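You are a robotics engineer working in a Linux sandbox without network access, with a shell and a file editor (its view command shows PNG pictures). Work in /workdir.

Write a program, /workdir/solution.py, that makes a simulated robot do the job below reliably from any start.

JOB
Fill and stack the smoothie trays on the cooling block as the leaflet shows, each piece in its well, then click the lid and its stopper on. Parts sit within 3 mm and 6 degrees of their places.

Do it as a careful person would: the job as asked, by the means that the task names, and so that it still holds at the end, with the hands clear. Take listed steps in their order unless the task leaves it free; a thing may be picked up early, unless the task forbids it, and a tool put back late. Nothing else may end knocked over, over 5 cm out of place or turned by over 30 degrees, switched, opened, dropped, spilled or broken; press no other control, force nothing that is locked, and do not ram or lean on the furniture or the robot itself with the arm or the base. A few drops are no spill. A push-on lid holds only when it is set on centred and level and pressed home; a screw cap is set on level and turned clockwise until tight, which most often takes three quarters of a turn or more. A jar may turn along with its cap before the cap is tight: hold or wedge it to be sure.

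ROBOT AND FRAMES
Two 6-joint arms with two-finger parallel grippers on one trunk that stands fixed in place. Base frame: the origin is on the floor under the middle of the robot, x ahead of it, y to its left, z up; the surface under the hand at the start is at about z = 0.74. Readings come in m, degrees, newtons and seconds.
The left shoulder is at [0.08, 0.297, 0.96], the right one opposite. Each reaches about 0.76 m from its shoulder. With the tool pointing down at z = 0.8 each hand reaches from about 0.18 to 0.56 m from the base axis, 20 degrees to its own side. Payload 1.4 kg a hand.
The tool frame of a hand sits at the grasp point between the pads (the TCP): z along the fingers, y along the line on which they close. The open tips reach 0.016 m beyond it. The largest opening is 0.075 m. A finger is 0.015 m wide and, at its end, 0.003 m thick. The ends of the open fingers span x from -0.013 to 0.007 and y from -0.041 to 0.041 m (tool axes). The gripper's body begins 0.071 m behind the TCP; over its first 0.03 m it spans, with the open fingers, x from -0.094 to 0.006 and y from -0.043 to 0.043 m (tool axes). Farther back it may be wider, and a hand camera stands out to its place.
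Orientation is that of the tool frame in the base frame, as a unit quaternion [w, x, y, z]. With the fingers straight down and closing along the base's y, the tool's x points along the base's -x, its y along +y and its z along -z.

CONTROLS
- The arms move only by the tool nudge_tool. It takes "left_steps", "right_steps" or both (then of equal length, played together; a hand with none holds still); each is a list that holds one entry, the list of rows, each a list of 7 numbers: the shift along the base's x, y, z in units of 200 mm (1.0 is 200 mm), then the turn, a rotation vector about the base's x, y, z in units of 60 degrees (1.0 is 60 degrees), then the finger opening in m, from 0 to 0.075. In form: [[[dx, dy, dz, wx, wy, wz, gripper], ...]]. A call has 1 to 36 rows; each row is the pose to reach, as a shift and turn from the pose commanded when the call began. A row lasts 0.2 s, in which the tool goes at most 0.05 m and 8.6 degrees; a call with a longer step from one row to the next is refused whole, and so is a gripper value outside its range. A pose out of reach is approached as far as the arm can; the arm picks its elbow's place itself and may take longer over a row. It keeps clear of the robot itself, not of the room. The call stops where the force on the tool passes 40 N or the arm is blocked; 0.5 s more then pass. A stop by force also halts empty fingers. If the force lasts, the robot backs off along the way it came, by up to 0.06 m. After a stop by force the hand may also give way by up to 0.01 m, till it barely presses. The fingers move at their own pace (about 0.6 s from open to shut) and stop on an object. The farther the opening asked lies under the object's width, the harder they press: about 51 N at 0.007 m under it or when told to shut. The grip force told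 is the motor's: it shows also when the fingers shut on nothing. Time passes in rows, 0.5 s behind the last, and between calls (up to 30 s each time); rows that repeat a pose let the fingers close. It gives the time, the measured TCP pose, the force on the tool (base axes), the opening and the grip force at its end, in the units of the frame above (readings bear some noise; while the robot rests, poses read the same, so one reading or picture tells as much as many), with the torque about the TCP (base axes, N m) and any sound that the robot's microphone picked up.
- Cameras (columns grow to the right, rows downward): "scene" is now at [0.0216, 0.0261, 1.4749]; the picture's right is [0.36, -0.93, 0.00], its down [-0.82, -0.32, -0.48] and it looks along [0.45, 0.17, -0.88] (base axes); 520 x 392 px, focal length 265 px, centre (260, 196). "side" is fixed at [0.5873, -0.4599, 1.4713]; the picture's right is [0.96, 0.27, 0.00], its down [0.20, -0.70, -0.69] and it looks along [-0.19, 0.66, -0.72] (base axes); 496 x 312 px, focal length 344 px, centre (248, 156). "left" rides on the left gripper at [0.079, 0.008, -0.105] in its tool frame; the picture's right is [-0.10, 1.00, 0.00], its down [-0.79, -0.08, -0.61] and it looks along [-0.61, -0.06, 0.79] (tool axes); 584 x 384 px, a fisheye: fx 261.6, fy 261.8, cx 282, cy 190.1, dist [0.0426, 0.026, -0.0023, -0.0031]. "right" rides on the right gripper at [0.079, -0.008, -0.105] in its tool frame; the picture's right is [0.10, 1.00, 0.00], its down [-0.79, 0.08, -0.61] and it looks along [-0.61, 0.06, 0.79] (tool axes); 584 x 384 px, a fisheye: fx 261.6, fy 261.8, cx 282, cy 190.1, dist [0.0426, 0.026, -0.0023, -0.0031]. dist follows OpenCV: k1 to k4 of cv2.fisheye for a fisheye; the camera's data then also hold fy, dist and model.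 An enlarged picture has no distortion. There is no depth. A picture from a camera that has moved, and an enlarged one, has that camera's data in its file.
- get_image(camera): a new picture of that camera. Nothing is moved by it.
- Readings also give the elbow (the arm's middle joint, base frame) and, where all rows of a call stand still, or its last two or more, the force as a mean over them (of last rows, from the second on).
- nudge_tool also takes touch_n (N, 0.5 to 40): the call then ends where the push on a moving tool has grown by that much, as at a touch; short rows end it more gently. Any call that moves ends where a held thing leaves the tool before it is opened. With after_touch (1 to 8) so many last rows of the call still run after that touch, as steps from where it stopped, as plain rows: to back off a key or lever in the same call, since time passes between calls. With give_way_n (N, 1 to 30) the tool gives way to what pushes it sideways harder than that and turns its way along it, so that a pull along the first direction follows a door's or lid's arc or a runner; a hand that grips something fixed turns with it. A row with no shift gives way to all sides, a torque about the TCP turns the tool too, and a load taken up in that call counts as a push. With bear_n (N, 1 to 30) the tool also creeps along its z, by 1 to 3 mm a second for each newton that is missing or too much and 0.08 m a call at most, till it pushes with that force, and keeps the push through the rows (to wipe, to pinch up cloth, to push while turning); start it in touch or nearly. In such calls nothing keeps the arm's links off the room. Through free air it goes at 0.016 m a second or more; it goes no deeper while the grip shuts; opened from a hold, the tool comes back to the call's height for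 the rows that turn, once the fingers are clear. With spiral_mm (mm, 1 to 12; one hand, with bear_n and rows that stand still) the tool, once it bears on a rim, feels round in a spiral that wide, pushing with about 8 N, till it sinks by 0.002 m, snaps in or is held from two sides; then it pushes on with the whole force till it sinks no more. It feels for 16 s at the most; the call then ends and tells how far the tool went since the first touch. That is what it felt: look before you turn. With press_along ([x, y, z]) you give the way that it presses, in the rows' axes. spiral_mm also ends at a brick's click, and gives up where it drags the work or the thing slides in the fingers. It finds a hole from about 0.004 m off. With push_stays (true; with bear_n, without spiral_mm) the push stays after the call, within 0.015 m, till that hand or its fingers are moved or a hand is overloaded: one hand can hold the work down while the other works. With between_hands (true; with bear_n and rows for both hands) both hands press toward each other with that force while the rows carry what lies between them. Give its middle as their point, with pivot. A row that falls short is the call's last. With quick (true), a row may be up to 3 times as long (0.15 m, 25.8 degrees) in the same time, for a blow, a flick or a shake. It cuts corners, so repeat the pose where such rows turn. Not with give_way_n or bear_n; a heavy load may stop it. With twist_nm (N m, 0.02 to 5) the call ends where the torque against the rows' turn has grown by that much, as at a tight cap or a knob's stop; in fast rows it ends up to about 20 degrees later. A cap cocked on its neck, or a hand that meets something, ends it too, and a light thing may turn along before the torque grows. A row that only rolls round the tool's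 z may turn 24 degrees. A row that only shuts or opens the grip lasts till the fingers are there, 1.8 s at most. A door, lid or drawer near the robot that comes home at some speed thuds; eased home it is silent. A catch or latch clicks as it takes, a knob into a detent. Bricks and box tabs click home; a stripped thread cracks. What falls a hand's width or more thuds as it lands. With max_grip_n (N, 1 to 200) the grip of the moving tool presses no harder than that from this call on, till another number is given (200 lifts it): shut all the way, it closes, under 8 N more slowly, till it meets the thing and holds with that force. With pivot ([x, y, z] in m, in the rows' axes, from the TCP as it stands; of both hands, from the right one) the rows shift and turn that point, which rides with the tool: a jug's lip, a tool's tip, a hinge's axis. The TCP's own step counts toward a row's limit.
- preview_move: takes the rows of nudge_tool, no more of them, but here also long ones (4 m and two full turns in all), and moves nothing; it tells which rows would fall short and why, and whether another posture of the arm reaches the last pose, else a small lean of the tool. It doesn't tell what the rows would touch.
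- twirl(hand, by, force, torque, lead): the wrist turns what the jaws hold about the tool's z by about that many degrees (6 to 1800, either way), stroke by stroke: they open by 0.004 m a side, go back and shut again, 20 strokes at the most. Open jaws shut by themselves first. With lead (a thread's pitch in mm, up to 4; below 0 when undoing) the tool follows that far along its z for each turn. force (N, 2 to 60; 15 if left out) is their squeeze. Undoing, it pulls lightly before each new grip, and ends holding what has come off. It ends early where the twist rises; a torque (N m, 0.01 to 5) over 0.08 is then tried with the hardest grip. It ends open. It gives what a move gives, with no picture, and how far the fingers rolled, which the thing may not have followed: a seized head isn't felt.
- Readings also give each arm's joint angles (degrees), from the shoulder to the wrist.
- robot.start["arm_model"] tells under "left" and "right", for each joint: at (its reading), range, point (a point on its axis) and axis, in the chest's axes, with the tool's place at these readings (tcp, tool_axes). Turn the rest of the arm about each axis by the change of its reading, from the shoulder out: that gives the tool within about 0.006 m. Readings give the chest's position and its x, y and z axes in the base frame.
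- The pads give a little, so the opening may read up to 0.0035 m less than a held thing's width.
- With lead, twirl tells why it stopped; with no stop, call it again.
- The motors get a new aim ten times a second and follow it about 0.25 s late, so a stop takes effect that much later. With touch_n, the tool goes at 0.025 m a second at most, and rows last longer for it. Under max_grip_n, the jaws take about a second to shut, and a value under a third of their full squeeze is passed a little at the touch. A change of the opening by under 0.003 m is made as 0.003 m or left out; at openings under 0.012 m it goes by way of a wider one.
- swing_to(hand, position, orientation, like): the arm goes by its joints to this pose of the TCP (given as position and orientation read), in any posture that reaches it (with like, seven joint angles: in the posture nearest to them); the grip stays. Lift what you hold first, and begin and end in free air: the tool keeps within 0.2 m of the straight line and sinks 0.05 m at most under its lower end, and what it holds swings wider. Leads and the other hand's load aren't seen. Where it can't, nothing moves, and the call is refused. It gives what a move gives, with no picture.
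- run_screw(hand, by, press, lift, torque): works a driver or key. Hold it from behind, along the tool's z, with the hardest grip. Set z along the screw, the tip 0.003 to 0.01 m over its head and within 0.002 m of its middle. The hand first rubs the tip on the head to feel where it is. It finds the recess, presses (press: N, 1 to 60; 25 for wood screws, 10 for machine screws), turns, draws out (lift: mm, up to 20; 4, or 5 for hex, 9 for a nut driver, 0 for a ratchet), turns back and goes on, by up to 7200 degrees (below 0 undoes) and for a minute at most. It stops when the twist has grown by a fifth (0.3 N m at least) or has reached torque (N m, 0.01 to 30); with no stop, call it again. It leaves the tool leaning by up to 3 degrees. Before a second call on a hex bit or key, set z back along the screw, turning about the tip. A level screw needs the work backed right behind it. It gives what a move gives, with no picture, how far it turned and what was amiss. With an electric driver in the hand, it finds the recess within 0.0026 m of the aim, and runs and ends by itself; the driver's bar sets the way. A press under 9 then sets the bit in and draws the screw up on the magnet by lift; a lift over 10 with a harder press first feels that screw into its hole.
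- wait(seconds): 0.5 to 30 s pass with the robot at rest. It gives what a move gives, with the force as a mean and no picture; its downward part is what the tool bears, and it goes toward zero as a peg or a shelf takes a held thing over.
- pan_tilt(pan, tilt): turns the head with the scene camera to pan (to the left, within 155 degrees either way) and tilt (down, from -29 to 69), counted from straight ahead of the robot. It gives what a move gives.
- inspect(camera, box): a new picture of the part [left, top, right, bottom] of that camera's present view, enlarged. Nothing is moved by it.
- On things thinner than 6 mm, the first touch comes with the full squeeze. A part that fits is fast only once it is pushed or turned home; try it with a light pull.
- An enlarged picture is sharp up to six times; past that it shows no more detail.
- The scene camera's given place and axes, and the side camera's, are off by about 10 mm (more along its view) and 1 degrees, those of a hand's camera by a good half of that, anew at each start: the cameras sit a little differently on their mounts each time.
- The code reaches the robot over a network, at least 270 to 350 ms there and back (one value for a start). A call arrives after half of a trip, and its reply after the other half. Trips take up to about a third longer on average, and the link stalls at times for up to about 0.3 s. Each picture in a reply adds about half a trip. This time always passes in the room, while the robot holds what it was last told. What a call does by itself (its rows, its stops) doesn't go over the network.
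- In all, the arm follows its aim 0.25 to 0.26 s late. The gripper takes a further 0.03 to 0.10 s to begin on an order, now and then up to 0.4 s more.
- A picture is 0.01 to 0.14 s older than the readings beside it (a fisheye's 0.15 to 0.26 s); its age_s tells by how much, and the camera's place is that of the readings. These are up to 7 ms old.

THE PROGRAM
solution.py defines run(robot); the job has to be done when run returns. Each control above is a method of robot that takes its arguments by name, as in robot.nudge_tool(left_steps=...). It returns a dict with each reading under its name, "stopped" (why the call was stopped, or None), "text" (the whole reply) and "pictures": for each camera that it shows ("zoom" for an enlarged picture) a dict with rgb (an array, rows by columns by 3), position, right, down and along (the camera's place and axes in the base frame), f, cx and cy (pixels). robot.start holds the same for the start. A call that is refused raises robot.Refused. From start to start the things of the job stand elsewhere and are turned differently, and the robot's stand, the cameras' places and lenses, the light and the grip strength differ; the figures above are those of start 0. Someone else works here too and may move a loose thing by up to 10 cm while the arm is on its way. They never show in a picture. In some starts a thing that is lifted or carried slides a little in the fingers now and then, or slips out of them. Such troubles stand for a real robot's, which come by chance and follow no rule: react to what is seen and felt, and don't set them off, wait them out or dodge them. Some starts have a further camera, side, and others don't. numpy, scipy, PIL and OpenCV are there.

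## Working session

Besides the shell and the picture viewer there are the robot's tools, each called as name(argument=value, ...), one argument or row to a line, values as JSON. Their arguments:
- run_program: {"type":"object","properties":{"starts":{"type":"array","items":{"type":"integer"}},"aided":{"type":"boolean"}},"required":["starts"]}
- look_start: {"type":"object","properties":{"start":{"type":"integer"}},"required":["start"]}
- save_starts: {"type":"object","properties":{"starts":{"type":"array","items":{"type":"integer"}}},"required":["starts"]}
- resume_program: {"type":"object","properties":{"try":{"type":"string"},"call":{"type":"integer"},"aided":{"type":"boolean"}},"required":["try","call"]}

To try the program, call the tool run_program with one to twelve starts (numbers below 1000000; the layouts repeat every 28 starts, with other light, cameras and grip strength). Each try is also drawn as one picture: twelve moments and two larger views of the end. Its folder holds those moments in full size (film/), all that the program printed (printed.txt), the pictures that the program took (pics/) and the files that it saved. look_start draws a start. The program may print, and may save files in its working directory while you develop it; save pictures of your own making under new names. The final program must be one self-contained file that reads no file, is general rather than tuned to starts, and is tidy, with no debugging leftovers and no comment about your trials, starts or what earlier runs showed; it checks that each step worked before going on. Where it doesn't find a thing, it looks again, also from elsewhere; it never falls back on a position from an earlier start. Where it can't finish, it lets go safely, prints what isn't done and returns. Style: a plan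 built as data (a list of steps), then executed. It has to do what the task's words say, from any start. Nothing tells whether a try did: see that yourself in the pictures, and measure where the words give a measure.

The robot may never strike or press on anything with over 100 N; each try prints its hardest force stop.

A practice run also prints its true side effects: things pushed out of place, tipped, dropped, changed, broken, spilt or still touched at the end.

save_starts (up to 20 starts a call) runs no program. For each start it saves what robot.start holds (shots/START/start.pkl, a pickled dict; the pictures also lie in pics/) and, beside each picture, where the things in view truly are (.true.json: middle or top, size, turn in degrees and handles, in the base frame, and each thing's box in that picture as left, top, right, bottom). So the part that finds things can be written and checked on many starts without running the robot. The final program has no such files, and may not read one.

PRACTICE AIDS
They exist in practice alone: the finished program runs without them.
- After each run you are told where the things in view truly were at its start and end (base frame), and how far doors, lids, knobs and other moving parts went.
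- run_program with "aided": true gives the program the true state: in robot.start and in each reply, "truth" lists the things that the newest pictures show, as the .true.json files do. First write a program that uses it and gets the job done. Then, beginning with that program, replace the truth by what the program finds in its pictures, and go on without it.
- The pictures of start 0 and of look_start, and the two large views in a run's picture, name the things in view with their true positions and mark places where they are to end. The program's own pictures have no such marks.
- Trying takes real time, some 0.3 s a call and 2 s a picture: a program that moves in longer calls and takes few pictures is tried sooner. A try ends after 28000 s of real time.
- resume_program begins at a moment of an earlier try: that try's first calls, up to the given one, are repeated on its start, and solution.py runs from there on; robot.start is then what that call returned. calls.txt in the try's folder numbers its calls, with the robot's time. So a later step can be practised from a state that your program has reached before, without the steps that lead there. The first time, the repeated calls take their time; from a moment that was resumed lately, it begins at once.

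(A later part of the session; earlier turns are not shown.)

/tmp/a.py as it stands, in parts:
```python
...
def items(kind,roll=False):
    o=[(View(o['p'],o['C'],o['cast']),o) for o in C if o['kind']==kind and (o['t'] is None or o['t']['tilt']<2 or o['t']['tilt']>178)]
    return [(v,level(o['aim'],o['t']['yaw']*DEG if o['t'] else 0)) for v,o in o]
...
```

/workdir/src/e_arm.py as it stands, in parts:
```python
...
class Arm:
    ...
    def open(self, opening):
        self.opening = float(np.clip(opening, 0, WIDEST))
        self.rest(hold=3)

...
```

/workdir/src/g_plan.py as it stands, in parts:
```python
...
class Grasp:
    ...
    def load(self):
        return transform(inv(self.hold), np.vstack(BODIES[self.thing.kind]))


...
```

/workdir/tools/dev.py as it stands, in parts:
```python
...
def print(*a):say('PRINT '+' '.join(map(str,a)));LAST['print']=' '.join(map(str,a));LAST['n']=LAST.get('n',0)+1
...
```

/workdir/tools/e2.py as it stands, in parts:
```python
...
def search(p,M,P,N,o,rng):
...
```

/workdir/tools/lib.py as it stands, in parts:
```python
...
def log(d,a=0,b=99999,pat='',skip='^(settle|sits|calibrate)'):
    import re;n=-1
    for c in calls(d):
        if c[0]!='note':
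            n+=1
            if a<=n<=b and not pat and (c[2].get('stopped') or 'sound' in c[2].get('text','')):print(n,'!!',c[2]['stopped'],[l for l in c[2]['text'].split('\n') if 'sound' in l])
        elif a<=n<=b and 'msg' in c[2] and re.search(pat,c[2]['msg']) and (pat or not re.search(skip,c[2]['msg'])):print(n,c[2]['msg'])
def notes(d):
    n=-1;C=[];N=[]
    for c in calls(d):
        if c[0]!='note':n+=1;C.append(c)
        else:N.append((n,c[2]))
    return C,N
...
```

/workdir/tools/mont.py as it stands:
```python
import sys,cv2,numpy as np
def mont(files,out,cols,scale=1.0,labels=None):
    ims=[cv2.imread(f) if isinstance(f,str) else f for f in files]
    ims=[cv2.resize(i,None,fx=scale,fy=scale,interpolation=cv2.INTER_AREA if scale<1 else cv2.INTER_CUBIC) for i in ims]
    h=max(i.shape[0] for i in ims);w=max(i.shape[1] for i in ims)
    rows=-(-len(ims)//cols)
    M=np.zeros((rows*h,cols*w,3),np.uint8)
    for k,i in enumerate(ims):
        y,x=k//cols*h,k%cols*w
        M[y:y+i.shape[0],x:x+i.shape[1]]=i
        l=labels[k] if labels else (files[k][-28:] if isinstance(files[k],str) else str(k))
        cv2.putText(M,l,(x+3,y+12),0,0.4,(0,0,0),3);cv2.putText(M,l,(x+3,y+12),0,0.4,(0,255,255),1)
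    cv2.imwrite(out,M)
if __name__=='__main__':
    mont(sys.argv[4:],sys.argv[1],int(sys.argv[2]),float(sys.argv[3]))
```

```bash
cd /workdir && cat src/h_skills.py src/y_steps.py tools/x3.py tools/dev.py tools/rec.py
```

```text
# ---------------------------------------------------------------- handling

HOVER = 0.04
SIGHTING_ERROR = np.diag(freedom(0.0008, 0.2, 0.2) ** 2)


class Worker:
    """The two arms and the head, and what they can do together."""

    def __init__(self, robot):
        self.robot = robot
        self.arms = [Arm(robot, side) for side in ARM_BASES]
        self.room = Room(robot)
        self.held, self.tried, self.clicked, self.stale = None, [], set(), True

    def get_ready(self):
        for arm in self.arms:
            arm.anchor()
            arm.glide(np.linspace(arm.motors, arm.PARKED[arm.side], 20), 0.042)
            arm.find_mount()
        self.room.survey_flats()
        self.room.level_camera()
        self.survey()
        for arm in self.arms:
            self.calibrate(arm)
            self.park(arm)

    def survey(self):
        """Clear the head's view and look over the table, or with a full hand only at the stack."""
        if self.held:
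            self.stand_by()
            self.room.follow_stack()
        else:
            for arm in self.arms:
                self.park(arm)
            self.room.survey_flats()
            self.room.survey_small()
        self.stale = False

    def travel(self, arm, goal, terrain, load=(), clearance=0.018, **options):
        """Go to some joint angles: straight up, over all that is in the way, and straight down."""
        points = np.vstack([hand_points(arm.gap), hand_points(max(arm.opening, arm.gap)), *load])
        line = np.linspace(arm.motors, goal, int(np.abs(goal - arm.motors).max() / DEG) + 2)
        lift = np.zeros(len(line))
        for _ in range(3):
            lift += (terrain.lift_needed(arm.calibration.tool(raised(line, lift)), points) + clearance).clip(0)
            lift = np.minimum(np.maximum.accumulate(lift), np.maximum.accumulate(lift[::-1])[::-1])
        lift = ndimage.uniform_filter1d(ndimage.maximum_filter1d(lift, 17), 15, mode="nearest")
        path = [raised(line[0], np.linspace(0, lift[0], 8)), raised(line, lift), raised(goal, np.linspace(lift[-1], 0, 8))]
        arm.glide(np.vstack(path), np.r_[[0.018] * 8, [0.04] * len(line), [0.018] * 8], **options)

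    def park(self, arm):
        if np.abs(arm.motors - arm.PARKED[arm.side]).max() > 15 * DEG:
            self.travel(arm, arm.PARKED[arm.side], Terrain(self.room), hold=1)

    def vantage(self, arm, place, roll):
        """Joint angles from which the hand camera sees a place well, with the wrist rolled about so."""
        offset = place - ARM_BASES[arm.side]
        azimuth, distance = np.arctan2(offset[1], offset[0]), norm(offset[:2])
        lean, back, rolls = np.array(list(product(np.arange(0, 55, 5) * DEG, np.arange(0, 0.35, 0.02), (roll, roll / 2)))).T
        poses = level(place, azimuth) @ frame(np.outer(-back, X) + 0.095 * Z) @ turn(Y, np.pi - lean) @ turn(Z, rolls)
        joints = arm.calibration.joints(poses)
        seen = (inv(poses @ arm.calibration.mount) @ [*place, 1])[:, :3]
        off_axis = np.arccos(unit(seen) @ unit(np.array([0, -0.25, 1])))
        return joints[np.argmin(5 * norm(seen, axis=1) + 2 * off_axis ** 2 + 0.3 * lean + 0.3 * np.abs(rolls - roll)
                                + 100 * (joint_margin(joints) < 2 * DEG))]

    def calibrate(self, arm):
        """Learn an arm's errors by looking from several sides at parts that the head has measured."""
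        tour = {"left": [("pink tray", 20), ("yellow tray", 70), ("green tray", -70), ("lid", -40), ("lid", 60)],
                "right": [("lid", -70), ("lid", 0), ("lid", 70)]}[arm.side]
        terrain, cast_known = Terrain(self.room), False
        for kind, roll in tour:
            for thing in self.room.all(kind):
                self.travel(arm, self.vantage(arm, thing.place, roll * DEG), terrain, clearance=0.05)
                view = arm.look(around(thing.place, 0.14))
                if not cast_known:
                    view.cast = arm.camera.cast = cast_like(view, self.room.overview)
                    cast_known = True
                found = Fit(thing.pose, 0, None)
                for shift in (0 * X, *around(0, 0.025)[::2]):
                    if found.support < 0.55:
                        again = fit([view], SHAPES[kind], moved(thing.pose, shift), freedom(0.02, 5, 5), 0.025)
                        found = max(found, again, key=lambda entry: entry.support)
                if found.support > 0.4:
                    arm.calibration.learn(arm.links, inv(view.pose) @ found.pose, thing.pose, SIGHTING_ERROR + 9 * found.covariance)

    def stand_by(self):
        """Take the held thing to the side of the stack."""
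        grasp, arm = self.held, self.held.arm
        aside = self.room.top.place - ARM_BASES[arm.side]
        joints = np.array([0, 33, 85, 62, 0, 0]) * DEG
        joints[AZIMUTH] = np.arctan2(aside[1], aside[0]) + (42 if arm.side == "left" else -42) * DEG
        joints[ROLL] = arm.motors[ROLL]
        terrain, points = Terrain(self.room), np.vstack([hand_points(arm.gap), grasp.load])
        lift = terrain.lift_needed(arm.calibration.tool(joints), points) + 0.025
        self.travel(arm, raised(joints, max(lift, 0)), terrain, [grasp.load])

    def sight(self, arm, thing, other_views=()):
        """A resting thing's pose as the arm's own camera sees it."""
        shape = SHAPES[thing.kind]
        view = arm.look(around(thing.place, shape.radius + 0.022))
        if thing.kind in SMALL:
            near = [other for other in small_things(view, [thing.kind], thing.place[2]) if norm(other.place - thing.place) < 0.018]
            if not near:
                raise Setback(f"the {thing.kind} is no longer where it was")
            found = resting_pose([view, *other_views], thing, self.room.floors(thing.place), 0.008)
        else:
            found = fit([view], shape, thing.pose, freedom(0.004, 0.7, 1), 0.008)
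        if found.support < 0.35:
            raise Setback(f"the {thing.kind} does not look as it did")
        return self.room.top_up(found.pose) if thing.kind in PIECES else found.pose

    def check_hold(self):
        """Measure with the hand camera how the held thing lies in the fingers."""
        grasp, arm, kind = self.held, self.held.arm, self.held.thing.kind
        view = arm.look(around(transform(arm.tool, grasp.point), SHAPES[kind].radius + 0.015))
        view.pose = inv(arm.tool) @ view.pose
        loose = np.r_[0.002, 0.0007, 0.001, np.array([4, 6, 6]) * DEG] if kind in SMALL else freedom(0.006, 4, 4)
        found = fit([view], SHAPES[kind], inv(grasp.hold), loose, 0.006 if kind in SMALL else 0.012)
        if found.support < 0.3:
            raise Setback(f"the {kind} is not in the hand as it should be")
        grasp.hold = inv(found.pose)

    def watch_hold(self):
        """Measure with the head where the held tray or lid is, which also takes up what the arm is off by."""
        grasp, thing = self.held, self.held.thing
        expected = grasp.arm.tool @ inv(grasp.hold)
        view = self.room.look(around(expected[:3, 3] - 0.015 * Z, 0.125))
        found = fit([view], SHAPES[thing.kind], expected, freedom(0.003, 1, 1.5, 0.002), 0.008)
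        if found.support > 0.25:
            grasp.hold = inv(found.pose) @ grasp.arm.tool
        return view, grasp.arm.tool @ inv(grasp.hold)

    def terrain_around(self, thing):
        return Terrain(self.room, thing if thing.kind in SMALL else None)

    def choose(self, things, seat):
        """The handiest grasp on any of some things."""
        grasps = []
        for thing in sorted(things, key=lambda thing: norm(thing.place - seat[:3, 3])):
            terrain, tries = self.terrain_around(thing), sum(norm(pose[:3, 3] - thing.place) < 0.03 for pose in self.tried)
            for arm in self.arms:
                grasps.append(best_grasp(arm, terrain, thing, seat, self.tried))
                grasps[-1].cost += 2 * tries
                if grasps[-1].cost < 2.5:
                    return grasps[-1]
        best = min(grasps, key=lambda grasp: grasp.cost)
        if not np.isfinite(best.cost):
            raise Setback(f"no {best.thing.kind} is within reach")
        return best

    def approach(self, grasp, seat):
        """Hover over a thing and look at it again from close by, till the grasp planned from there holds good."""
        arm, thing = grasp.arm, grasp.thing
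        head_views = [self.room.look(around(thing.place, 0.03))] if thing.kind in SMALL else []
        for _ in range(3):
            planned, arm.opening = grasp.pose, grasp.opening
            self.travel(arm, raised(arm.calibration.joints(planned), HOVER), Terrain(self.room))
            thing.pose = self.sight(arm, thing, head_views)
            grasp = best_grasp(arm, self.terrain_around(thing), thing, seat, self.tried, planned)
            shift, spin = difference(grasp.pose, planned)
            if not np.isfinite(grasp.cost):
                raise Setback(f"the {thing.kind} is out of reach")
            if norm(shift) < 0.012 and norm(spin) < 20 * DEG:
                return grasp
        raise Setback(f"no steady grasp was found for the {thing.kind}")

    def pick(self, grasp, seat):
        try:
            grasp = self.approach(grasp, seat)
        finally:
            self.tried.append(grasp.pose)
        arm, thing, grip = grasp.arm, grasp.thing, GRIPS[grasp.thing.kind]
        arm.poise(grasp.pose, grip.point, 0.019)
        arm.settle(moved(grasp.pose, 0.017 * Z), grip.point, 0.0025, rounds=3)
        arm.settle(grasp.pose, grip.point, 0.001, rounds=5)
        arm.shut(grip.force)
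        if abs(arm.gap + 0.0015 - grasp.width) > (0.0022 if thing.kind in TRAYS else 0.005):
            arm.open(grasp.opening)
            arm.rise(0.02)
            raise Setback(f"the fingers did not close on the {thing.kind}")
        self.held = grasp
        self.room.things.remove(thing)
        arm.rise(0.02)
        self.check_hold()

    def carry(self, goals, costs=0):
        """Take the held thing to just over the handiest of some goal poses, and return that one."""
        grasp, arm, terrain = self.held, self.held.arm, Terrain(self.room)
        costs = costs + pose_costs(arm, terrain, goals @ grasp.hold, grasp.opening)
        if costs.min() > BLOCKED_COST:
            grasp.direct = grasp.thing.kind not in PIECES
            raise Setback(f"the {grasp.thing.kind} can't be put down as it is held")
        goal = goals[costs.argmin()]
        self.travel(arm, raised(arm.calibration.joints(goal @ grasp.hold), HOVER), terrain, [grasp.load])
        return goal

    def lower(self, goal, height, tolerance, rounds=5):
        """Creep until the held thing is at a height over its goal. Returns the miss."""
        grasp = self.held
        lever = 0.02 if grasp.thing.kind in SMALL else 0.07
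        return grasp.arm.settle(moved(goal @ grasp.hold, height * Z), grasp.point, tolerance, lever, rounds)

    def release(self):
        grasp, self.held = self.held, None
        grasp.thing.pose = grasp.arm.tool @ inv(grasp.hold)
        self.room.things.append(grasp.thing)
        grasp.arm.open(grasp.opening)
        grasp.arm.rise(0.018)

    def set_down(self):
        """Put a small part where the left arm can take it well, and anything else back where it was."""
        grasp, thing = self.held, self.held.thing
        if thing.kind in SMALL:
            goal = self.carry(*relay_poses(grasp, Terrain(self.room), self.room.table_edge))
            self.room.half_righted.append((goal[:3, 3], np.cross(goal[:3, :3] @ np.cross(thing.pose[2, :3], Z), Z)))
        else:
            goal = self.carry(thing.pose[None])
        grasp.arm.poise(goal @ grasp.hold, grasp.point, 0.012)
        self.lower(goal, 0.002, 0.0015, rounds=3)
        self.release()

    def aim(self, seat):
        """A seat's pose as the holding hand's camera sees it."""
        top, arm = self.room.top, self.held.arm
        seen = inv(arm.calibration.camera(arm.links)) @ self.sight(arm, top)
        arm.calibration.learn(arm.links, seen, top.pose, 2 * SIGHTING_ERROR)
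        self.check_hold()
        return arm.calibration.camera(arm.links) @ seen @ inv(top.pose) @ seat

    def fill(self, seat):
        """Lay the held piece into its well."""
        grasp, goal = self.held, self.aim(seat)
        grasp.arm.poise(goal @ grasp.hold, grasp.point, 0.013)
        self.lower(goal, 0.007, 0.002, rounds=3)
        self.lower(self.aim(seat), 0.0025, 0.0008)
        self.release()

    def nest(self, seat):
        """Lower the held tray or lid into the rim below it."""
        grasp, top = self.held, self.room.top
        self.check_hold()
        view, pose = self.watch_hold()
        view.hidden = view.cover([np.vstack(BODIES[grasp.thing.kind])], pose)
        below = fit([view], SHAPES[top.kind], top.pose, freedom(0.003, 0.1, 1, 0.0003), 0.004)
        if below.support < 0.25 or norm(difference(below.pose, top.pose)[0]) > 0.005:
            raise Setback(f"the {top.kind} is no longer where it was")
        grasp.arm.poise(seat @ grasp.hold, grasp.point, 0.016)
        for _ in range(4):
            self.lower(seat, 0.01, 0.002, rounds=3)
            self.watch_hold()
            self.lower(seat, 0.0065, 0.0007, rounds=6)
            self.lower(seat, 0.0, 0.001, rounds=3)
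            if nested(Thing(grasp.thing.kind, self.watch_hold()[1]), top):
                return
        raise Setback(f"the {grasp.thing.kind} did not drop into the {top.kind}")

    def stack(self, seat):
        self.nest(seat)
        self.release()

    def close(self, seat):
        self.nest(seat)
        self.release()
        self.clicked.add("lid")

    def plug(self, seat):
        self.fill(seat)
        self.clicked.add("stopper")

    def recover(self):
        """After a setback: get the arms in hand again, and see whether the held thing is still there."""
        for arm in self.arms:
            arm.back_off()
        if self.held:
            self.held.arm.rest(hold=5)
            if self.held.arm.gap < min(0.5 * self.held.width, self.held.width - 0.002):
                self.held = None

    def is_done(self, step):
        room = self.room
        if step.action == "fill":
            covered = room.top.kind != step.onto or any(room.on_stack(flat) for flat in room.all(*RISE) if flat is not room.top)
            return covered or room.sits(step.part, seat_of(step, room.top.pose))
        return step.part in (room.stacked if step.action == "stack" else self.clicked)

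    def attempt(self, step, done, needed):
        """One try at a step, given the steps that are done and how many parts of its kind are still to be placed."""
        room, self.stale = self.room, True
        seat = seat_of(step, room.top.pose)
        if not self.held:
            taken = [seat_of(other, room.top.pose)[:3, 3] for other in done if other.onto == step.onto]
            spare = [thing for thing in room.all(step.part) if all(norm(thing.place - place) > 0.012 for place in taken)]
            if not spare:
                raise Setback(f"no {step.part} is in sight")
            self.pick(self.choose(list(filter(room.on_stack, spare)) or spare[:needed], seat), seat)
        if self.held.direct:
            getattr(self, step.action)(self.carry(turned_copies(step.part, seat)))
        else:
            self.set_down()

# ---------------------------------------------------------------- the plan

# What the leaflet shows in each tray's wells, from the bottom tray up.
FILLINGS = {
    "yellow tray": {"long 1": "date", "long 2": "date", "middle": "banana", "round 1": "banana", "round 2": "banana"},
    "green tray": {"long 1": "nut", "long 2": "nut", "middle": "apricot", "round 1": "banana", "round 2": "banana"},
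    "pink tray": {"long 1": "date", "long 2": "date", "middle": "banana", "round 1": "apricot", "round 2": "apricot"},
}


TRIES = 9


def make_plan():
    plan, below = [], "block"
    for tray, filling in FILLINGS.items():
        plan += [Step("stack", tray, below, None)] + [Step("fill", piece, tray, well) for well, piece in filling.items()]
        below = tray
    return plan + [Step("close", "lid", below, None), Step("plug", "stopper", "lid", None)]


def describe(step):
    return f"{step.part} in the {step.onto} ({step.well})" if step.well else f"{step.part} on the {step.onto}"


def carry_out(worker, plan, index):
    """Work until a step and all before it are seen to be done. False if that takes too many tries."""
    worker.tried, done = [], plan[:index]
    for tries_left in range(TRIES, -1, -1):
        try:
            if worker.stale:
                worker.survey()
            if not worker.held:
                done = [step for step in plan[:index + 1] if worker.is_done(step)]
            step, *later = [step for step in plan if step not in done] + [None]
            if len(done) > index or not tries_left:
                return len(done) > index
            worker.attempt(step, done, 1 + sum(other.part == step.part for other in later[:-1]))
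        except (Setback, worker.robot.Refused) as setback:
            print(f"{describe(plan[index])}: {setback}")
            worker.recover()
    return False


def run(robot):
    plan, worker = make_plan(), Worker(robot)
    worker.get_ready()
    for index in range(len(plan)):
        if not carry_out(worker, plan, index):
            print("Not done:", "; ".join(map(describe, plan[index:])))
            return
    print("All steps are done.")
def experiment(robot):
    w,note=restore(robot,'016_start12',139);a=w.arms[0]
    def still(op,n,**k):a.opening=op;return a.nudge(np.zeros((n,3)),np.zeros((n,3)),**k)
    a.rest()
    for f,f2 in[(1,2.5),(1,3.5),(1.4,3)]:
        out=[]
        for i in range(7):
            still(.042+.0003*i,4);r=still(0,9,max_grip_n=f);g,F=a.gap,a.grip_force;still(0,5,max_grip_n=f2);out.append(f'{g*1e3:.1f}/{F}>{a.gap*1e3:.1f}/{a.grip_force}')
        say(f'{f} {f2} '+' '.join(out))
    still(.05,4);a.rise(.03);a.rest()
    for name,amp,rows in[('zero',0,None),('0.1',.0001,None),('1',.001,None),('there and back',0,.002)]:
        F=[]
        for i in range(12):
            sh=np.outer([amp*(-1)**i]*12,Z)
            if rows:sh[0]=rows*Z
            F.append(np.r_[a.nudge(sh,np.zeros((12,3)))['left_mean force'],a.motors/DEG])
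        F=np.array(F);say(f'{name} sd {_f((F[::2].std(0)+F[1::2].std(0))/2,2)} fx {_f(F[:,0])} fz {_f(F[:,2])}')

# ---- development tracing (never part of the final file)
import sys as _sys
_MD=np.r_[[1e3]*3,[1/DEG]*3]
def _f(v,k=1):return '['+' '.join(f'{x:.{k}f}' for x in np.ravel(v))+']'
def _d(a,b):return _f(np.concatenate(difference(a,b))*_MD)
def _p(p):return f'{_f(p[:3,3]*1e3)} yaw {yaw_of(p)/DEG:.0f} tilt {np.arccos(np.clip(p[2,2],-1,1))/DEG:.1f}'
def say(msg,**k):Rec.me.note('log',msg=msg,cpu=time.process_time(),**k)
def _wrap(cls,name,after=None,before=None):
    f=getattr(cls,name)
    def g(s,*a,**k):
        b=before(s,*a,**k) if before else None
        r=f(s,*a,**k)
        if after:after(s,r,b,*a,**k)
        return r
    setattr(cls,name,g)
_fit=fit;LAST={}
def fit(views,shape,start,*a,**k):
    r=_fit(views,shape,start,*a,**k);who=_sys._getframe(1).f_code.co_name;LAST[who]=(r,start)
    if who in('sight','check_hold','watch_hold','nest','calibrate'):say(f'{who} {shape.colour} sup {r.support:.2f} d {_d(r.pose,start)}',who=who,view=(views[0].pose,views[0].cast),start=start,pose=r.pose,colour=shape.colour,sup=r.support)
    return r
_rp=resting_pose
def resting_pose(views,thing,floors,*a,**k):
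    r=_rp(views,thing,floors,*a,**k);say(f'resting {thing.kind} sup {r.support:.2f} {_p(r.pose)} floors {_f(floors,3)}',who='resting',views=[(v.pose,v.cast,v.n) for v in views],start=thing.pose.copy(),pose=r.pose,kind=thing.kind,floors=floors,sup=r.support);return r
_wrap(Camera,'enlarge',lambda s,r,b,*a:setattr(r,'n',Rec.me.n))
def state(w):
    r=w.room;g=w.held
    return dict(arms=[(a.calibration.values,a.calibration.covariance,a.calibration.mount,a.camera.cast,a.aim,a.links,a.opening) for a in w.arms],room={k:v for k,v in r.__dict__.items() if k in('stacked','board','table_edge','misalignment','head','half_righted')},cast=r.camera.cast,things=[(t.kind,t.pose,t.support) for t in r.things],clicked=w.clicked,held=g and (g.arm.side,g.thing.kind,g.thing.pose,g.pose,g.hold,g.width,g.direct))
def _survey(w,r,b):say('survey '+'/'.join(k[0] for k in w.room.stacked)+' '+' '.join(f'{k[:3]}{len(w.room.all(k))}' for k in BODIES if w.room.all(k)),state=state(w),who='survey',stack_view=w.room.stack_view.n)
_wrap(Worker,'survey',_survey)
_wrap(Worker,'attempt',before=lambda w,step,*a:say(f'=== {describe(step)}',state=state(w),step=tuple(step)))
def _g(g):return f'{g.arm.side} {g.thing.kind} at {_p(g.thing.pose)} cost {g.cost:.1f} w {g.width} lean {tilt_of(g.pose)/DEG:.0f} direct {g.direct}'
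_wrap(Worker,'choose',lambda w,g,b,*a:say('choose '+_g(g)))
_wrap(Worker,'approach',lambda w,g,b,*a:say('approach '+_g(g)))
_wrap(Worker,'carry',lambda w,r,b,*a:say(f'carried to {_p(r)} lean {tilt_of(r@w.held.hold)/DEG:.0f}',state=state(w),goal=r))
_wrap(Worker,'lower',lambda w,r,b,goal,h,*a,**k:say(f'lowered h {h*1e3:.1f} miss {r*1e3:.1f} off {_d(w.held.arm.tool@inv(w.held.hold),goal)}',state=state(w),goal=goal))
_wrap(Arm,'settle',lambda s,r,b,t,p,tol,*a,**k:say(f'settle {Rec.me.n-b} calls miss {r*1e3:.1f}/{tol*1e3:.1f} off {_d(s.tool@frame(p),t@frame(p))}',who='settle',calls=Rec.me.n-b,miss=r,tol=tol),lambda *a,**k:Rec.me.n)
_wrap(Arm,'shut',lambda s,r,b,*a:say(f'shut gap {s.gap*1e3:.1f} force {s.grip_force}'))
def _sits(s,r,b,kind,seat):
    f=LAST.pop('sits',None)
    if f:say(f'sits {kind} {r} sup {f[0].support:.2f} d {_d(f[0].pose,seat)}',who='sits',kind=kind,seat=seat,pose=f[0].pose,sup=f[0].support,ok=r,quiet=1)
_wrap(Room,'sits',_sits)
_print=print
def print(*a):say('PRINT '+' '.join(map(str,a)));LAST['print']=' '.join(map(str,a));LAST['n']=LAST.get('n',0)+1
def restore(robot,d,call):
    """Rebuild a Worker from the last state note at or before a call of an earlier try."""
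    f=open(f'/workdir/runs/{d}/calls.pkl','rb');n=-1;first=None
    while n<=call:
        try:c=pickle.load(f)
        except EOFError:break
        first=first or c[2]
        if c[0]!='note':n+=1
        elif 'state' in c[2]:note=c[2]
    st=note['state'];robot.start=dict(robot.start,pictures={k:{**p,'rgb':cv2.imdecode(p['rgb'],1)} for k,p in first['pictures'].items()})
    w=Worker(robot);w.clicked=st['clicked'];w.room.__dict__.update(st['room']);w.room.camera.cast=st['cast'];w.room.things=[Thing(*t) for t in st['things']]
    for a,v in zip(w.arms,st['arms']):a.calibration.values,a.calibration.covariance,a.calibration.mount,a.camera.cast,a.aim,a.links,a.opening=v;a.anchored=True
    if st['held']:side,kind,tp,*rest=st['held'];w.held=Grasp(0,w.arms[side=='right'],Thing(kind,tp),*rest)
    return w,note
_run=run
def run(robot):
    robot=Rec(robot)
    try:(globals().get('experiment') or _run)(robot)
    except Exception:print(traceback.format_exc()[-900:])
    _print('cpu',round(time.process_time()),'prints',LAST.get('n'),LAST.get('print','')[:70])

import pickle,time,traceback
def _pack(r):
    r=dict(r);r['pictures']={k:{**p,'rgb':cv2.imencode('.png',p['rgb'])[1]} for k,p in r.get('pictures',{}).items()};return r
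class Rec:
    def __init__(s,robot):s.r=robot;s.start=robot.start;s.Refused=robot.Refused;s.f=open('calls.pkl','wb');s.n=0;pickle.dump(('start',{},_pack(robot.start)),s.f);Rec.me=s
    def note(s,tag,**k):pickle.dump(('note',tag,k),s.f);s.f.flush()
    def __getattr__(s,n):
        def f(**k):
            r=getattr(s.r,n)(**k);s.n+=1;pickle.dump((n,k,_pack(r)),s.f);s.f.flush();return r
        return f
```

```bash
cd /workdir && cat tools/lib.py tools/ed.py tools/build.py tools/r; df -h /workdir | tail -1; du -sh runs
```

```text
import glob,pickle,sys,time,json
for _f in sorted(glob.glob('/workdir/src/[a-z]_*.py')): exec(compile(open(_f).read(),_f,'exec'))
from mont import mont
np.set_printoptions(precision=2,suppress=True,linewidth=190)
CAST=np.array([-.055,.04])
def draw(view,shape,pose,im=None,col=(255,255,255)):
    if im is None: im=view.rgb[...,::-1].clip(0,255).astype(np.uint8).copy()
    P,N=samples(view,shape,pose)
    for u in view.project(P):cv2.circle(im,tuple(np.round(u).astype(int)),0,col,-1)
    return im
def crop(im,uv,r,size=240):
    M=np.array([[1,0,r-uv[0]],[0,1,r-uv[1]]],float)*size/(2*r);return cv2.warpAffine(im,M,(size,size))
def toolT(r,h):
    q=r[h+'_orientation'];return frame(r[h+'_position'],Rotation.from_quat([*q[1:],q[0]]).as_matrix())
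def survey_logs():
    for f in sorted(glob.glob('/workdir/runs/007_*/log.pkl')):
        log=pickle.load(open(f,'rb'));Zs=[]
        for n,kw,r,c in log:
            if 'left_position' in r:last=r
            if n=='get_image':tr=r['truth']
            if n=='inspect':Zs.append((kw['camera'],r['pictures']['zoom'],r.get('aim'),last))
        yield f.split('start')[-1][:-8],log[0][2],tr,Zs
def edge_pixels(v,sh,pose,reach=.001):
    P,N=outline_samples(v,sh.solids,pose,.001) if not sh.edges else edge_samples(v,sh.edges,pose);u=v.project(P);ok=v.shows(u);u,N=u[ok],N[ok];sc=v.scale(pose[:3,3])
    o,w=edge_candidates(v,sh,u,N,reach*sc,np.clip(.0008*sc,1.5,3.5));w=w*np.exp(-.5*(o/(reach*sc))**2);i=w.argmax(1);k=np.arange(len(i));ok=w[k,i]>.4
    return (u+N*o[k,i][:,None])[ok]
def sdist(v,solids,pose,u):
    ds=[]
    for so in solids:
        px=v.project(transform(pose,so));h=px[cv2.convexHull(px.astype(np.float32),returnPoints=False)[:,0]];n=unit((np.roll(h,-1,0)-h)[:,::-1]*[1,-1])
        ds.append((u@n.T-(h*n).sum(1)).max(1))
    return np.min(ds,0)/v.scale(pose[:3,3])
MD=np.r_[[1e3]*3,[1/DEG]*3]
def dif(a,b): return np.concatenate(difference(a,b))*MD
COLS=[(255,0,0),(0,160,0),(0,0,255),(0,0,0),(200,0,200),(0,160,255),(160,160,0)]
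def plot(series,xr,yr,dx,dy,size=(420,280)):
    im=np.full((size[1],size[0],3),255,np.uint8);f=lambda x,y:(int((x-xr[0])/(xr[1]-xr[0])*size[0]),int((yr[1]-y)/(yr[1]-yr[0])*size[1]))
    for x in np.arange(np.ceil(xr[0]/dx),xr[1]/dx)*dx:cv2.line(im,f(x,yr[0]),f(x,yr[1]),(220 if x else 120,)*3)
    for y in np.arange(np.ceil(yr[0]/dy),yr[1]/dy)*dy:cv2.line(im,f(xr[0],y),f(xr[1],y),(220 if y else 120,)*3)
    for k,(xs,ys) in enumerate(series):
        for x,y in zip(xs,ys):cv2.circle(im,f(x,y),2,COLS[k%7],-1)
    return cv2.rectangle(im,(0,0),(size[0]-1,size[1]-1),0)
def bundle(solids,d,colour,items,fr,sd=3,its=4):
    """items: list of (view,pose); each view gets its own pose within fr. d in mm."""
    d=np.array(d,float);d0=d.copy();poses=[p for v,p in items]
    for it in range(its):
        sh=Shape(colour,.02,solids(d));F=[fit([v],sh,p,fr,.004) for v,p in items];poses=[f.pose for f in F];U=[edge_pixels(v,sh,p,.001) for (v,_),p in zip(items,poses)]
        for _ in range(3):
            H=np.eye(len(d))/sd**2;g=(d-d0)/sd**2;RR=[];back=[]
            for (v,p0),p,u in zip(items,poses,U):
                r,J=derivative(lambda x:sdist(v,solids(d+x[6:]*1e3),moved(p,x[:3],x[3:6]),u)/.0002,np.zeros(6+len(d)),2e-5);J[:,6:]/=1e3;w=.3/(1+r*r)
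                A=J.T@(J*w[:,None]);b=J.T@(w*r);A[:6,:6]+=np.diag(fr**-2);b[:6]+=dif(p,p0)/MD/fr**2;Ai=inv(A[:6,:6]);K=A[6:,:6]@Ai
                H=H+A[6:,6:]-K@A[:6,6:];g=g+b[6:]-K@b[:6];RR.append(r);back.append((Ai@b[:6],K.T))
            st=-np.linalg.solve(H,g);d=d+st;poses=[moved(p,*(-a-K@st).reshape(2,3)) for p,(a,K) in zip(poses,back)]
    E=np.array([dif(p,p0) for p,(v,p0) in zip(poses,items)]);print(colour,len(items),d,'res',(np.median(abs(np.concatenate(RR)))*.2).round(3),'sup',np.percentile([f.support for f in F],[10,50]),'shift',E.mean(0)[:3],E.std(0)[:3]);return d,poses
def calls(d):
    f=open((d if d[0]=='/' else '/workdir/runs/'+d)+'/calls.pkl','rb');L=[]
    while 1:
        try:L.append(pickle.load(f))
        except Exception:return L
def unpack(r):
    r=dict(r);r['pictures']={k:{**p,'rgb':cv2.imdecode(p['rgb'],1)} for k,p in r.get('pictures',{}).items()};return r
class Replay:
    def __init__(s,L):s.L=[c for c in L if c[0]!='note'];s.start=unpack(s.L[0][2]);s.i=0
    def __getattr__(s,n):
        def f(**k):
            s.i+=1
            while s.L[s.i][0]!=n or s.L[s.i][1].get('camera')!=k.get('camera'):s.i+=1
            return unpack(s.L[s.i][2])
        return f
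def qof(r,h):
    a=r[h+'_joint angles'];m=1 if h=='left' else -1;return np.array([-m*a[0],a[1],a[3],a[4],m*(a[5]-90),-m*a[6]])
def show(d,a=0,b=9999):
    n=-1
    for c in calls(d):
        if c[0]=='note':
            if a<=n<=b and 'msg' in c[2]:print('   #',c[2]['msg'])
            continue
        n+=1
        if not a<=n<=b:continue
        if c[0]=='nudge_tool':
            h='left' if 'left_steps' in c[1] else 'right';r=c[2];rows=np.array(c[1][h+'_steps'][0]);f=lambda v,k=1:' '.join(f'{x:.{k}f}' for x in v)
            print(n,h[0],len(rows),'d',f(rows[-1,:3]*200),'| p',f(np.array(r[h+'_position'])*1e3),'| q',f(qof(r,h)),'| F',f(r[h+'_contact_force'],0),'| g',round(r[h+'_finger_gap']*1e3,1),r[h+'_finger_force'],r['stopped'] or '',r.get('sound',''))
        else:print(n,c[0],c[1].get('camera',''))
def pics(d,ns,cols=4,scale=.7,out='v/a.png'):
    L=[c for c in calls(d) if c[0]!='note'];ns=[n for n in ns if n<len(L) and L[n][2]['pictures']]
    mont([list(unpack(L[n][2])['pictures'].values())[0]['rgb'][...,::-1] for n in ns],out,cols,scale,[str(n) for n in ns])
def lags(d,h='left',a=0,b=9999):
    B=frame(ARM_BASES[h]);out=[]
    for n,c in enumerate([c for c in calls(d) if c[0]!='note']):
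        if c[0]=='swing_to' and c[1]['hand']==h:o=c[1]['orientation'];C=frame(c[1]['position'],Rotation.from_quat([*o[1:],o[0]]).as_matrix());row=np.zeros(6);k=0
        elif c[0]=='nudge_tool' and h+'_steps' in c[1]:row=np.array(c[1][h+'_steps'][0][-1]);C=moved(C,row[:3]*.2,row[3:6]*60*DEG);k=len(c[1][h+'_steps'][0])
        else:continue
        if a<=n<=b:out.append((n,k,row[:3]*200,inverse(inv(B)@C)/DEG-qof(c[2],h),dif(C,toolT(c[2],h)),c[2]))
    return out
def log(d,a=0,b=99999,pat='',skip='^(settle|sits|calibrate)'):
    import re;n=-1
    for c in calls(d):
        if c[0]!='note':
            n+=1
            if a<=n<=b and not pat and (c[2].get('stopped') or 'sound' in c[2].get('text','')):print(n,'!!',c[2]['stopped'],[l for l in c[2]['text'].split('\n') if 'sound' in l])
        elif a<=n<=b and 'msg' in c[2] and re.search(pat,c[2]['msg']) and (pat or not re.search(skip,c[2]['msg'])):print(n,c[2]['msg'])
def notes(d):
    n=-1;C=[];N=[]
    for c in calls(d):
        if c[0]!='note':n+=1;C.append(c)
        else:N.append((n,c[2]))
    return C,N
def viewof(C,n,pose,cast):return View(unpack(C[n][2])['pictures']['zoom'],pose,cast)
SH={s.colour:s for k,s in SHAPES.items() if k!='stopper'}
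def fitpic(C,n,k,size=None):
    v=viewof(C,n,*k['view']);sh=SHAPES[k['kind']] if 'kind' in k else SH[k['colour']];im=draw(v,sh,k['pose'],draw(v,sh,k['start'],col=(255,0,0)));return im
def fitpics(sel,cols=4,scale=.6):
    ims=[];lab=[]
    for d,ns in sel.items():
        C,N=notes(d)
        for n,k in N:
            if n in ns and 'view' in k:ims.append(fitpic(C,n,k));lab.append(f"{d[9:]}:{n} {k['sup']:.2f}")
    mont(ims,'v/a.png',cols,scale,lab)
def moves(d,thr=.004):
    """truth changes of things that are far from both TCPs or not held"""
    C,N=notes(d);prev=None;out=[]
    for n,c in enumerate(C):
        r=c[2]
        if 'left_position' in r:last=r
        t=r.get('truth')
        if not t:continue
        if prev and len(prev)==len(t):
            for a,b in zip(prev,t):
                dd=norm(np.subtract(a['centre'],b['centre']))
                held=any(l[h+'_finger_force']>1.5 and norm(np.subtract(l[h+'_position'],x['centre']))<b['size'][0] for h in('left','right') for l,x in((last,b),))
                if a['name']==b['name'] and dd>thr and not held:out.append(f"{n} t={last['time_s']:.0f} {b['name']} {a['centre']}->{b['centre']} tilt {b['tilt']}")
        prev=t
    return out
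def sub(f,*pairs):
    f='/workdir/'+(f if '/' in f else 'src/'+f);s=open(f).read()
    for a,b in zip(pairs[::2],pairs[1::2]):
        assert a in s,(f,a);s=s.replace(a,b)
    open(f,'w').write(s)
def put(f,name,text,after=None):
    """replace (or insert after `after`) a def/class by name; text='' deletes"""
    import re
    f='/workdir/'+(f if '/' in f else 'src/'+f);L=open(f).read().split('\n')
    def span(name):
        I=[i for i,l in enumerate(L) if re.match(r' *(def|class) '+name+r'[(:]',l)];assert len(I)==1,(name,I);i=I[0];ind=len(L[i])-len(L[i].lstrip());j=i+1
        while j<len(L) and (not L[j].strip() or len(L[j])-len(L[j].lstrip())>ind):j+=1
        while not L[j-1].strip():j-=1
        return i,j,ind
    i,j,ind=span(after or name);new=text.strip('\n').split('\n') if text else []
    if after:L[j:j]=['']*(1 if ind else 2)+new
    else:L[i-(0 if text else 1 if ind else 2):j]=new
    open(f,'w').write('\n'.join(L))
# tools/r tools/build.py [dev.py ...] : concatenate src/ (+ optional dev files) into solution.py
import glob,sys
open('/workdir/solution.py','w').write('\n'.join(open(f).read() for f in sorted(glob.glob('/workdir/src/[a-z]_*.py'))+sys.argv[1:]))
#!/bin/bash
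# run python (stdin or file) with tools on the path, from /workdir
cd /workdir; export PYTHONPATH=$PYTHONPATH:/workdir/tools OMP_NUM_THREADS=1 OPENBLAS_NUM_THREADS=1; exec python3 "${@:--}"
/dev/vda        252G  3.6G   78G   5% /
1.6G	runs
```

```bash
cd /workdir && rm -rf runs/*/pics && sed -i '0,/    a.rest()/s//    a.anchor()/' tools/x3.py && sed -n 1,6p tools/x3.py && tools/r tools/build.py tools/rec.py tools/dev.py tools/x3.py && tools/r <<'E'
from lib import *
C,N=notes('016_start12')
print(C[139][2]['text'])
print([k for k in C[139][2]])
E
```

```text
def experiment(robot):
    w,note=restore(robot,'016_start12',139);a=w.arms[0]
    def still(op,n,**k):a.opening=op;return a.nudge(np.zeros((n,3)),np.zeros((n,3)),**k)
    a.anchor()
    for f,f2 in[(1,2.5),(1,3.5),(1.4,3)]:
        out=[]
time_s: 284.2
left_position: [0.3332, 0.1209, 0.7695]
left_orientation: [0.046, 0.062, 0.997, -0.02]
left_contact_force: [-0.7, 0.5, -0.8]
left_mean force: [-1.48, 0.54, -0.75]
left_torque: [-0.01, -0.03, -0.02]
left_finger_gap: 0.0419
left_finger_force: 0.1
left_joint angles: [30.3, 31.5, 0.0, 115.3, 27.4, 90.3, 23.2]
left_elbow: [0.1962, 0.2199, 1.1851]
right_position: [0.0147, -0.5415, 0.9785]
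right_orientation: [-0.004, 0.765, 0.644, 0.001]
right_contact_force: [0.2, -0.6, 0.1]
right_mean force: [0.06, -0.31, 0.08]
right_torque: [0.0, 0.01, -0.01]
right_finger_gap: 0.075
right_finger_force: 0.0
right_joint angles: [-100.3, 4.2, 0.0, 100.7, 75.5, 90.3, -0.5]
right_elbow: [0.0531, -0.339, 1.2228]
left joints allow a turn about the tool's z of: [150.0, -90.0]
chest position: [-0.0001, 0.0001, 0.96]
chest axes: [[1.0, 0.0, 0.0], [0.0, 1.0, 0.0], [0.0, 0.0, 1.0]]
head pan, tilt: [18.0, 58.1]
['stopped', 'text', 'time_s', 'left_position', 'left_orientation', 'left_contact_force', 'left_mean force', 'left_torque', 'left_finger_gap', 'left_finger_force', 'left_joint angles', 'left_elbow', 'right_position', 'right_orientation', 'right_contact_force', 'right_mean force', 'right_torque', 'right_finger_gap', 'right_finger_force', 'right_joint angles', 'right_elbow', "left joints allow a turn about the tool's z of", 'chest position', 'chest axes', 'head pan, tilt', 'truth', 'pictures']
```

resume_program(
  try="016_start12",
  call=139,
  aided=true,
)

```text
start 12: the program ran to its end; ended at 604 s after 117 calls; force stops 0; side effects: pack green banana broken; picture: runs/019_start12/film.png
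truly, at the start (base frame, m): cooling block middle [0.331, 0.264, 0.755], turned 177.0 degrees; yellow freezer tray middle [0.464, 0.644, 0.768], turned -92.0 degrees; banana round middle [0.332, -0.037, 0.76], turned 10.0 degrees; banana round middle [0.272, -0.092, 0.76], turned 165.0 degrees; banana round middle [0.332, 0.078, 0.76], turned 11.0 degrees; large date middle [0.384, 0.02, 0.758], turned -8.0 degrees; large date middle [0.39, 0.086, 0.758], turned 129.0 degrees; green freezer tray middle [0.403, 0.443, 0.768], turned -9.0 degrees; banana round middle [0.332, 0.132, 0.76], turned 11.0 degrees; dried apricot middle [0.277, 0.019, 0.758], turned -10.0 degrees; banana round middle [0.221, -0.005, 0.755], turned 133.0 degrees; brazil nut middle [0.569, -0.129, 0.749], turned 56.0 degrees; brazil nut middle [0.386, -0.038, 0.758], turned 1.0 degrees; pink freezer tray middle [0.304, 0.648, 0.768], turned -92.0 degrees; dried apricot middle [0.274, 0.076, 0.758], turned -18.0 degrees; banana round middle [0.276, -0.034, 0.76], turned -11.0 degrees
truly, at the end (base frame, m): cooling block middle [0.331, 0.264, 0.755], turned 177.0 degrees; yellow freezer tray middle [0.33, 0.264, 0.783], turned 176.0 degrees; banana round middle [0.332, -0.037, 0.76], turned 10.0 degrees; banana round middle [0.272, -0.092, 0.76], turned 165.0 degrees; banana round middle [0.332, 0.078, 0.76], turned 11.0 degrees; large date middle [0.277, 0.238, 0.78], turned -4.0 degrees; large date middle [0.382, 0.289, 0.78], turned 176.0 degrees; green freezer tray middle [0.343, 0.475, 0.768], turned -9.0 degrees; banana round middle [0.333, 0.134, 0.76], turned 10.0 degrees; dried apricot middle [0.277, 0.019, 0.758], turned -10.0 degrees; banana round middle [0.221, -0.005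, 0.754], turned 133.0 degrees; brazil nut middle [0.569, -0.129, 0.749], turned 56.0 degrees; brazil nut middle [0.386, -0.038, 0.758], turned 1.0 degrees; pink freezer tray middle [0.304, 0.648, 0.768], turned -92.0 degrees; dried apricot middle [0.274, 0.076, 0.758], turned -18.0 degrees; banana round middle [0.276, -0.034, 0.76], turned -11.0 degrees
cpu 1 prints None
```

```bash
cd /workdir && tools/r <<'E'
from lib import *
log('019_start12')
log('017_start12')
E
```

```text
24 1 2.5 29.3/2.8>29.3/2.9 29.6/1.9>29.6/1.7 29.9/1.5>27.0/6.0 27.6/3.8>27.6/3.7 27.9/2.8>27.9/2.3 28.3/1.4>28.3/1.6 28.5/1.5>26.3/6.5
45 1 3.5 26.9/3.4>26.9/3.4 27.2/2.6>27.2/2.3 27.6/1.9>25.5/6.4 26.9/1.8>25.0/7.4 27.0/1.0>24.6/7.2 25.4/4.1>25.4/3.7 25.1/4.8>25.1/4.4
66 1.4 3 25.1/4.9>25.1/4.3 25.0/5.2>25.0/5.2 25.0/5.6>25.0/5.5 25.5/3.5>25.5/3.2 25.2/4.6>25.2/4.2 25.1/4.7>25.1/4.9 26.3/1.8>24.3/7.5
81 zero sd [0.39 0.18 0.07 0.00 0.00 0.08 0.00 0.00 0.00] fx [-1.0 -0.8 -0.8 -0.7 -0.8 -0.8 -0.3 -0.0 0.0 -0.1 0.0 0.0] fz [-0.1 -0.1 -0.1 0.0 -0.1 -0.1 -0.2 -0.0 -0.1 -0.3 -0.2 -0.1]
93 0.1 sd [0.14 0.11 0.12 0.00 0.00 0.04 0.00 0.00 0.00] fx [-0.1 0.0 -0.1 -0.1 -0.1 0.0 0.0 -0.1 -0.4 -0.3 -0.3 -0.2] fz [0.0 0.0 -0.1 -0.3 -0.1 -0.2 -0.0 0.1 -0.1 -0.3 -0.2 -0.0]
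105 1 sd [0.09 0.09 0.07 0.02 0.00 0.00 0.04 0.00 0.00] fx [-0.2 -0.1 -0.3 -0.0 -0.2 0.1 -0.2 -0.2 -0.2 -0.1 0.1 -0.1] fz [-0.1 -0.2 -0.1 -0.2 -0.2 -0.1 -0.1 -0.1 -0.2 -0.1 -0.2 0.1]
117 there and back sd [0.31 0.23 0.10 0.05 0.00 0.00 0.00 0.00 0.00] fx [-0.0 0.0 0.3 0.0 0.7 0.3 0.6 -0.1 -0.4 -0.3 -0.3 -0.3] fz [0.1 0.1 -0.0 0.0 0.0 -0.1 0.1 -0.0 0.1 -0.3 -0.1 -0.1]
26 1 0.042 0 29.3/2.3>29.3/3.0 29.6/2.0>29.6/1.8 29.9/1.4>29.9/1.6 30.0/1.3>30.0/1.1 30.2/0.7>30.2/0.8 30.3/0.9>30.3/0.7 t 3.4 [-30.1 31.5 114.7 27.8 0.3 -23.2]
50 2 0.042 0 29.6/1.9>29.6/2.4 29.9/1.7>29.9/1.3 27.6/5.6>27.6/6.1 27.6/5.1>27.6/4.9 28.1/2.9>28.1/3.3 27.8/4.5>27.8/3.8 t 3.7 [-30.0 31.4 114.3 27.9 0.3 -23.1]
74 3 0.042 0 27.3/6.2>27.3/6.3 27.9/3.4>27.9/4.1 28.3/2.3>28.3/2.9 28.7/1.7>28.7/2.2 28.2/3.1>28.2/3.8 27.9/3.8>27.9/4.0 t 3.7 [-30.0 31.4 114.4 27.9 0.3 -23.1]
98 2 0.034 0 28.3/2.8>28.3/2.7 27.9/3.6>27.9/3.6 26.8/6.0>26.8/5.6 28.1/1.5>28.1/1.7 28.3/1.1>28.3/1.8 26.3/5.7>26.3/6.0 t 3.0 [-30.0 31.4 114.4 27.9 0.3 -23.1]
122 3 0.034 0 25.7/6.9>25.7/7.0 26.4/3.7>26.4/3.8 26.1/4.7>26.1/4.3 26.0/4.7>26.0/4.7 26.7/2.7>26.7/3.1 26.3/3.7>26.3/3.8 t 3.2 [-30.0 31.4 114.4 27.9 0.3 -23.1]
146 3 0.042 0.024 26.8/3.1>26.8/2.5 25.9/5.8>25.9/5.9 25.9/5.6>25.9/5.7 25.9/5.5>25.9/5.1 26.0/5.0>26.0/5.4 26.0/5.1>26.0/5.3 t 3.8 [-30.0 31.4 114.4 27.9 0.3 -23.1]
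170 4 0.042 0.024 26.5/3.4>26.5/3.7 25.7/6.1>25.7/5.7 25.9/5.3>25.9/5.6 25.5/7.5>25.5/7.4 26.3/4.3>26.3/4.3 25.7/6.6>25.7/5.9 t 3.8 [-30.0 31.4 114.4 27.9 0.3 -23.1]
194 4 0.042 0.027 27.0/1.9>27.0/1.8 27.3/1.5>27.3/1.2 26.7/3.1>26.7/2.6 27.0/1.7>27.0/2.1 25.9/5.3>25.9/5.6 26.4/3.3>26.4/3.1 t 3.4 [-30.0 31.4 114.4 27.9 0.3 -23.1]
```

```bash
cd /workdir && tools/r <<'E'
from lib import *
import re
D={}
for d in sorted(glob.glob('runs/01[56]_*')):
    C,N=notes(d[5:]);kind=None
    for n,k in N:
        m=k.get('msg','')
        if m.startswith('approach'):kind=m.split()[2];w=re.search(r' w ([\d.]+)',m).group(1)
        if m.startswith('shut'):
            h='left' if 'left_steps' in C[n][1] else 'right';r=C[min(n+1,len(C)-1)][2]
            D.setdefault((kind,w),[]).append(f"{m.split()[2]}/{m.split()[4]}>{r.get(h+'_finger_gap',0)*1e3:.1f}/{r.get(h+'_finger_force')}")
    for k in D:D[k].append('|')
for k in D:print(k,' '.join(D[k]))
C,N=notes('016_start12')
print({t['name']:t['size'] for t in C[0][2]['truth']})
import json
S={}
for f in glob.glob('shots/*/pics/*scene.true.json')+glob.glob('shots/*/*scene.true.json'):
    for t in json.load(open(f)) if isinstance(json.load(open(f)),list) else json.load(open(f))['things']:S.setdefault(t['name'],set()).add(tuple(t['size']))
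print({k:sorted(v)[:4] for k,v in S.items()})
E
```

```text
('yellow', '0.003') 2.5/47.8>2.5/47.6 | 2.3/57.9>2.3/57.2 | 2.5/55.4>2.5/54.7 | 2.5/55.0>2.5/55.1 | 2.5/47.4>2.5/47.8 | 2.3/58.0>2.3/58.3 | 2.5/55.3>2.5/55.4 | 2.5/55.1>2.5/55.6 |
('date', '0.02') 18.3/4.6>18.3/4.5 17.9/6.4>17.9/6.6 18.1/6.5>18.1/6.7 | 19.1/3.9>19.1/3.7 18.7/3.6>18.7/4.0 18.9/4.6>18.9/4.5 | 19.2/3.4>19.2/3.8 | 18.4/5.0>18.4/5.0 | 18.7/6.1>18.7/5.9 19.2/2.8>19.2/3.0 28.3/6.1>31.5/0.2 19.2/3.6>19.2/3.6 19.0/4.2>19.0/4.2 | 19.1/4.1>19.1/3.9 18.9/4.3>18.9/4.8 | 19.5/2.3>19.5/2.8 19.0/3.9>19.0/3.6 18.5/6.9>18.5/7.1 19.0/4.4>18.9/4.2 18.8/5.9>18.8/6.1 | 18.7/6.1>18.7/6.4 18.7/6.5>18.7/6.2 18.7/6.8>18.7/6.2 18.7/5.9>18.7/5.4 |
('banana', '0.031') 29.3/2.7>29.3/2.2 | 28.7/5.3>28.7/4.6 29.3/2.9>29.3/2.9 27.7/6.2>27.7/6.1 | | 28.7/5.0>28.7/4.7 29.3/2.6>29.3/2.7 27.9/6.0>27.9/6.0 28.5/5.4>28.5/5.5 29.3/3.4>29.3/3.4 28.3/6.6>28.3/6.6 29.5/2.5>29.5/2.4 | 29.3/2.5>29.3/2.3 28.1/8.3>28.1/7.3 25.9/7.1>25.9/7.6 | 27.9/7.6>27.9/7.1 29.3/2.8>29.3/2.6 28.1/7.8>28.1/7.2 29.3/2.9>29.3/2.8 27.9/6.6>27.9/6.7 29.3/3.5>29.3/3.2 | 29.3/2.7>29.3/2.9 27.8/6.0>27.8/6.2 29.3/2.6>29.3/3.4 26.2/6.0>26.2/6.3 27.3/7.3>27.3/6.6 29.3/2.5>29.3/2.8 28.1/7.8>28.1/7.7 25.8/7.3>25.8/6.8 |
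('date', '0.04') 38.8/3.2>38.8/3.7 | | 38.7/3.0>38.7/3.5 | | | |
('green', '0.003') 2.5/55.3>2.5/55.3 | | 2.6/43.6>2.6/43.1 | 2.3/58.3>2.3/58.2 | 2.5/55.2>2.5/54.9 | 2.5/53.0>2.5/52.6 |
('nut', '0.02') 19.5/5.1>19.5/4.5 | | 19.5/6.0>19.5/6.2 19.5/5.9>19.5/6.1 | 19.4/5.3>19.4/5.5 | 19.5/4.3>19.5/4.9 19.2/6.8>19.2/6.2 19.2/7.0>19.2/6.6 19.7/2.6>19.7/3.0 | 19.3/6.7>19.3/6.4 19.3/5.4>19.3/5.3 |
('date', '0.017') 19.1/3.2>19.1/3.2 | | | | |
('apricot', '0.031') 29.5/5.5>29.5/4.8 29.3/6.6>29.3/6.4 29.8/3.3>29.8/3.8 | | 29.5/5.4>29.5/4.9 30.0/3.5>30.0/3.6 29.7/4.1>29.7/4.8 | 29.8/3.9>29.8/3.0 29.7/4.6>29.7/5.0 30.0/3.0>30.0/3.1 29.7/4.1>29.7/3.5 39.1/7.9>42.1/0.0 |
('pink', '0.003') 2.5/50.8>2.5/50.9 | | 2.5/56.0>2.5/55.2 | 2.5/50.4>2.5/50.4 |
('lid', '0.038') 35.9/42.8>0.0/39.3 36.1/43.8>0.0/25.0 37.1/43.4>37.1/43.7 | | 37.0/42.5>37.0/42.3 | 37.0/42.7>37.0/42.4 |
('nut', '0.04') 39.5/8.4>39.5/8.9 39.5/6.6>39.5/6.2 | | |
('stopper', '0.014') 12.7/24.4>12.7/24.4 | 12.7/25.0>12.7/24.8 |
{'cooling block': [0.18, 0.125, 0.03], 'yellow freezer tray': [0.18, 0.125, 0.036], 'banana round': [0.031, 0.031, 0.02], 'large date': [0.04, 0.02, 0.016], 'green freezer tray': [0.18, 0.125, 0.036], 'dried apricot': [0.031, 0.031, 0.016], 'brazil nut': [0.04, 0.02, 0.016], 'pink freezer tray': [0.18, 0.125, 0.036]}
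{'cooling block': [(0.18, 0.125, 0.03)], 'yellow freezer tray': [(0.18, 0.125, 0.036)], 'banana round': [(0.031, 0.031, 0.02)], 'large date': [(0.04, 0.02, 0.016)], 'green freezer tray': [(0.18, 0.125, 0.036)], 'dried apricot': [(0.031, 0.031, 0.016)], 'brazil nut': [(0.04, 0.02, 0.016)], 'pink freezer tray': [(0.18, 0.125, 0.036)]}
```

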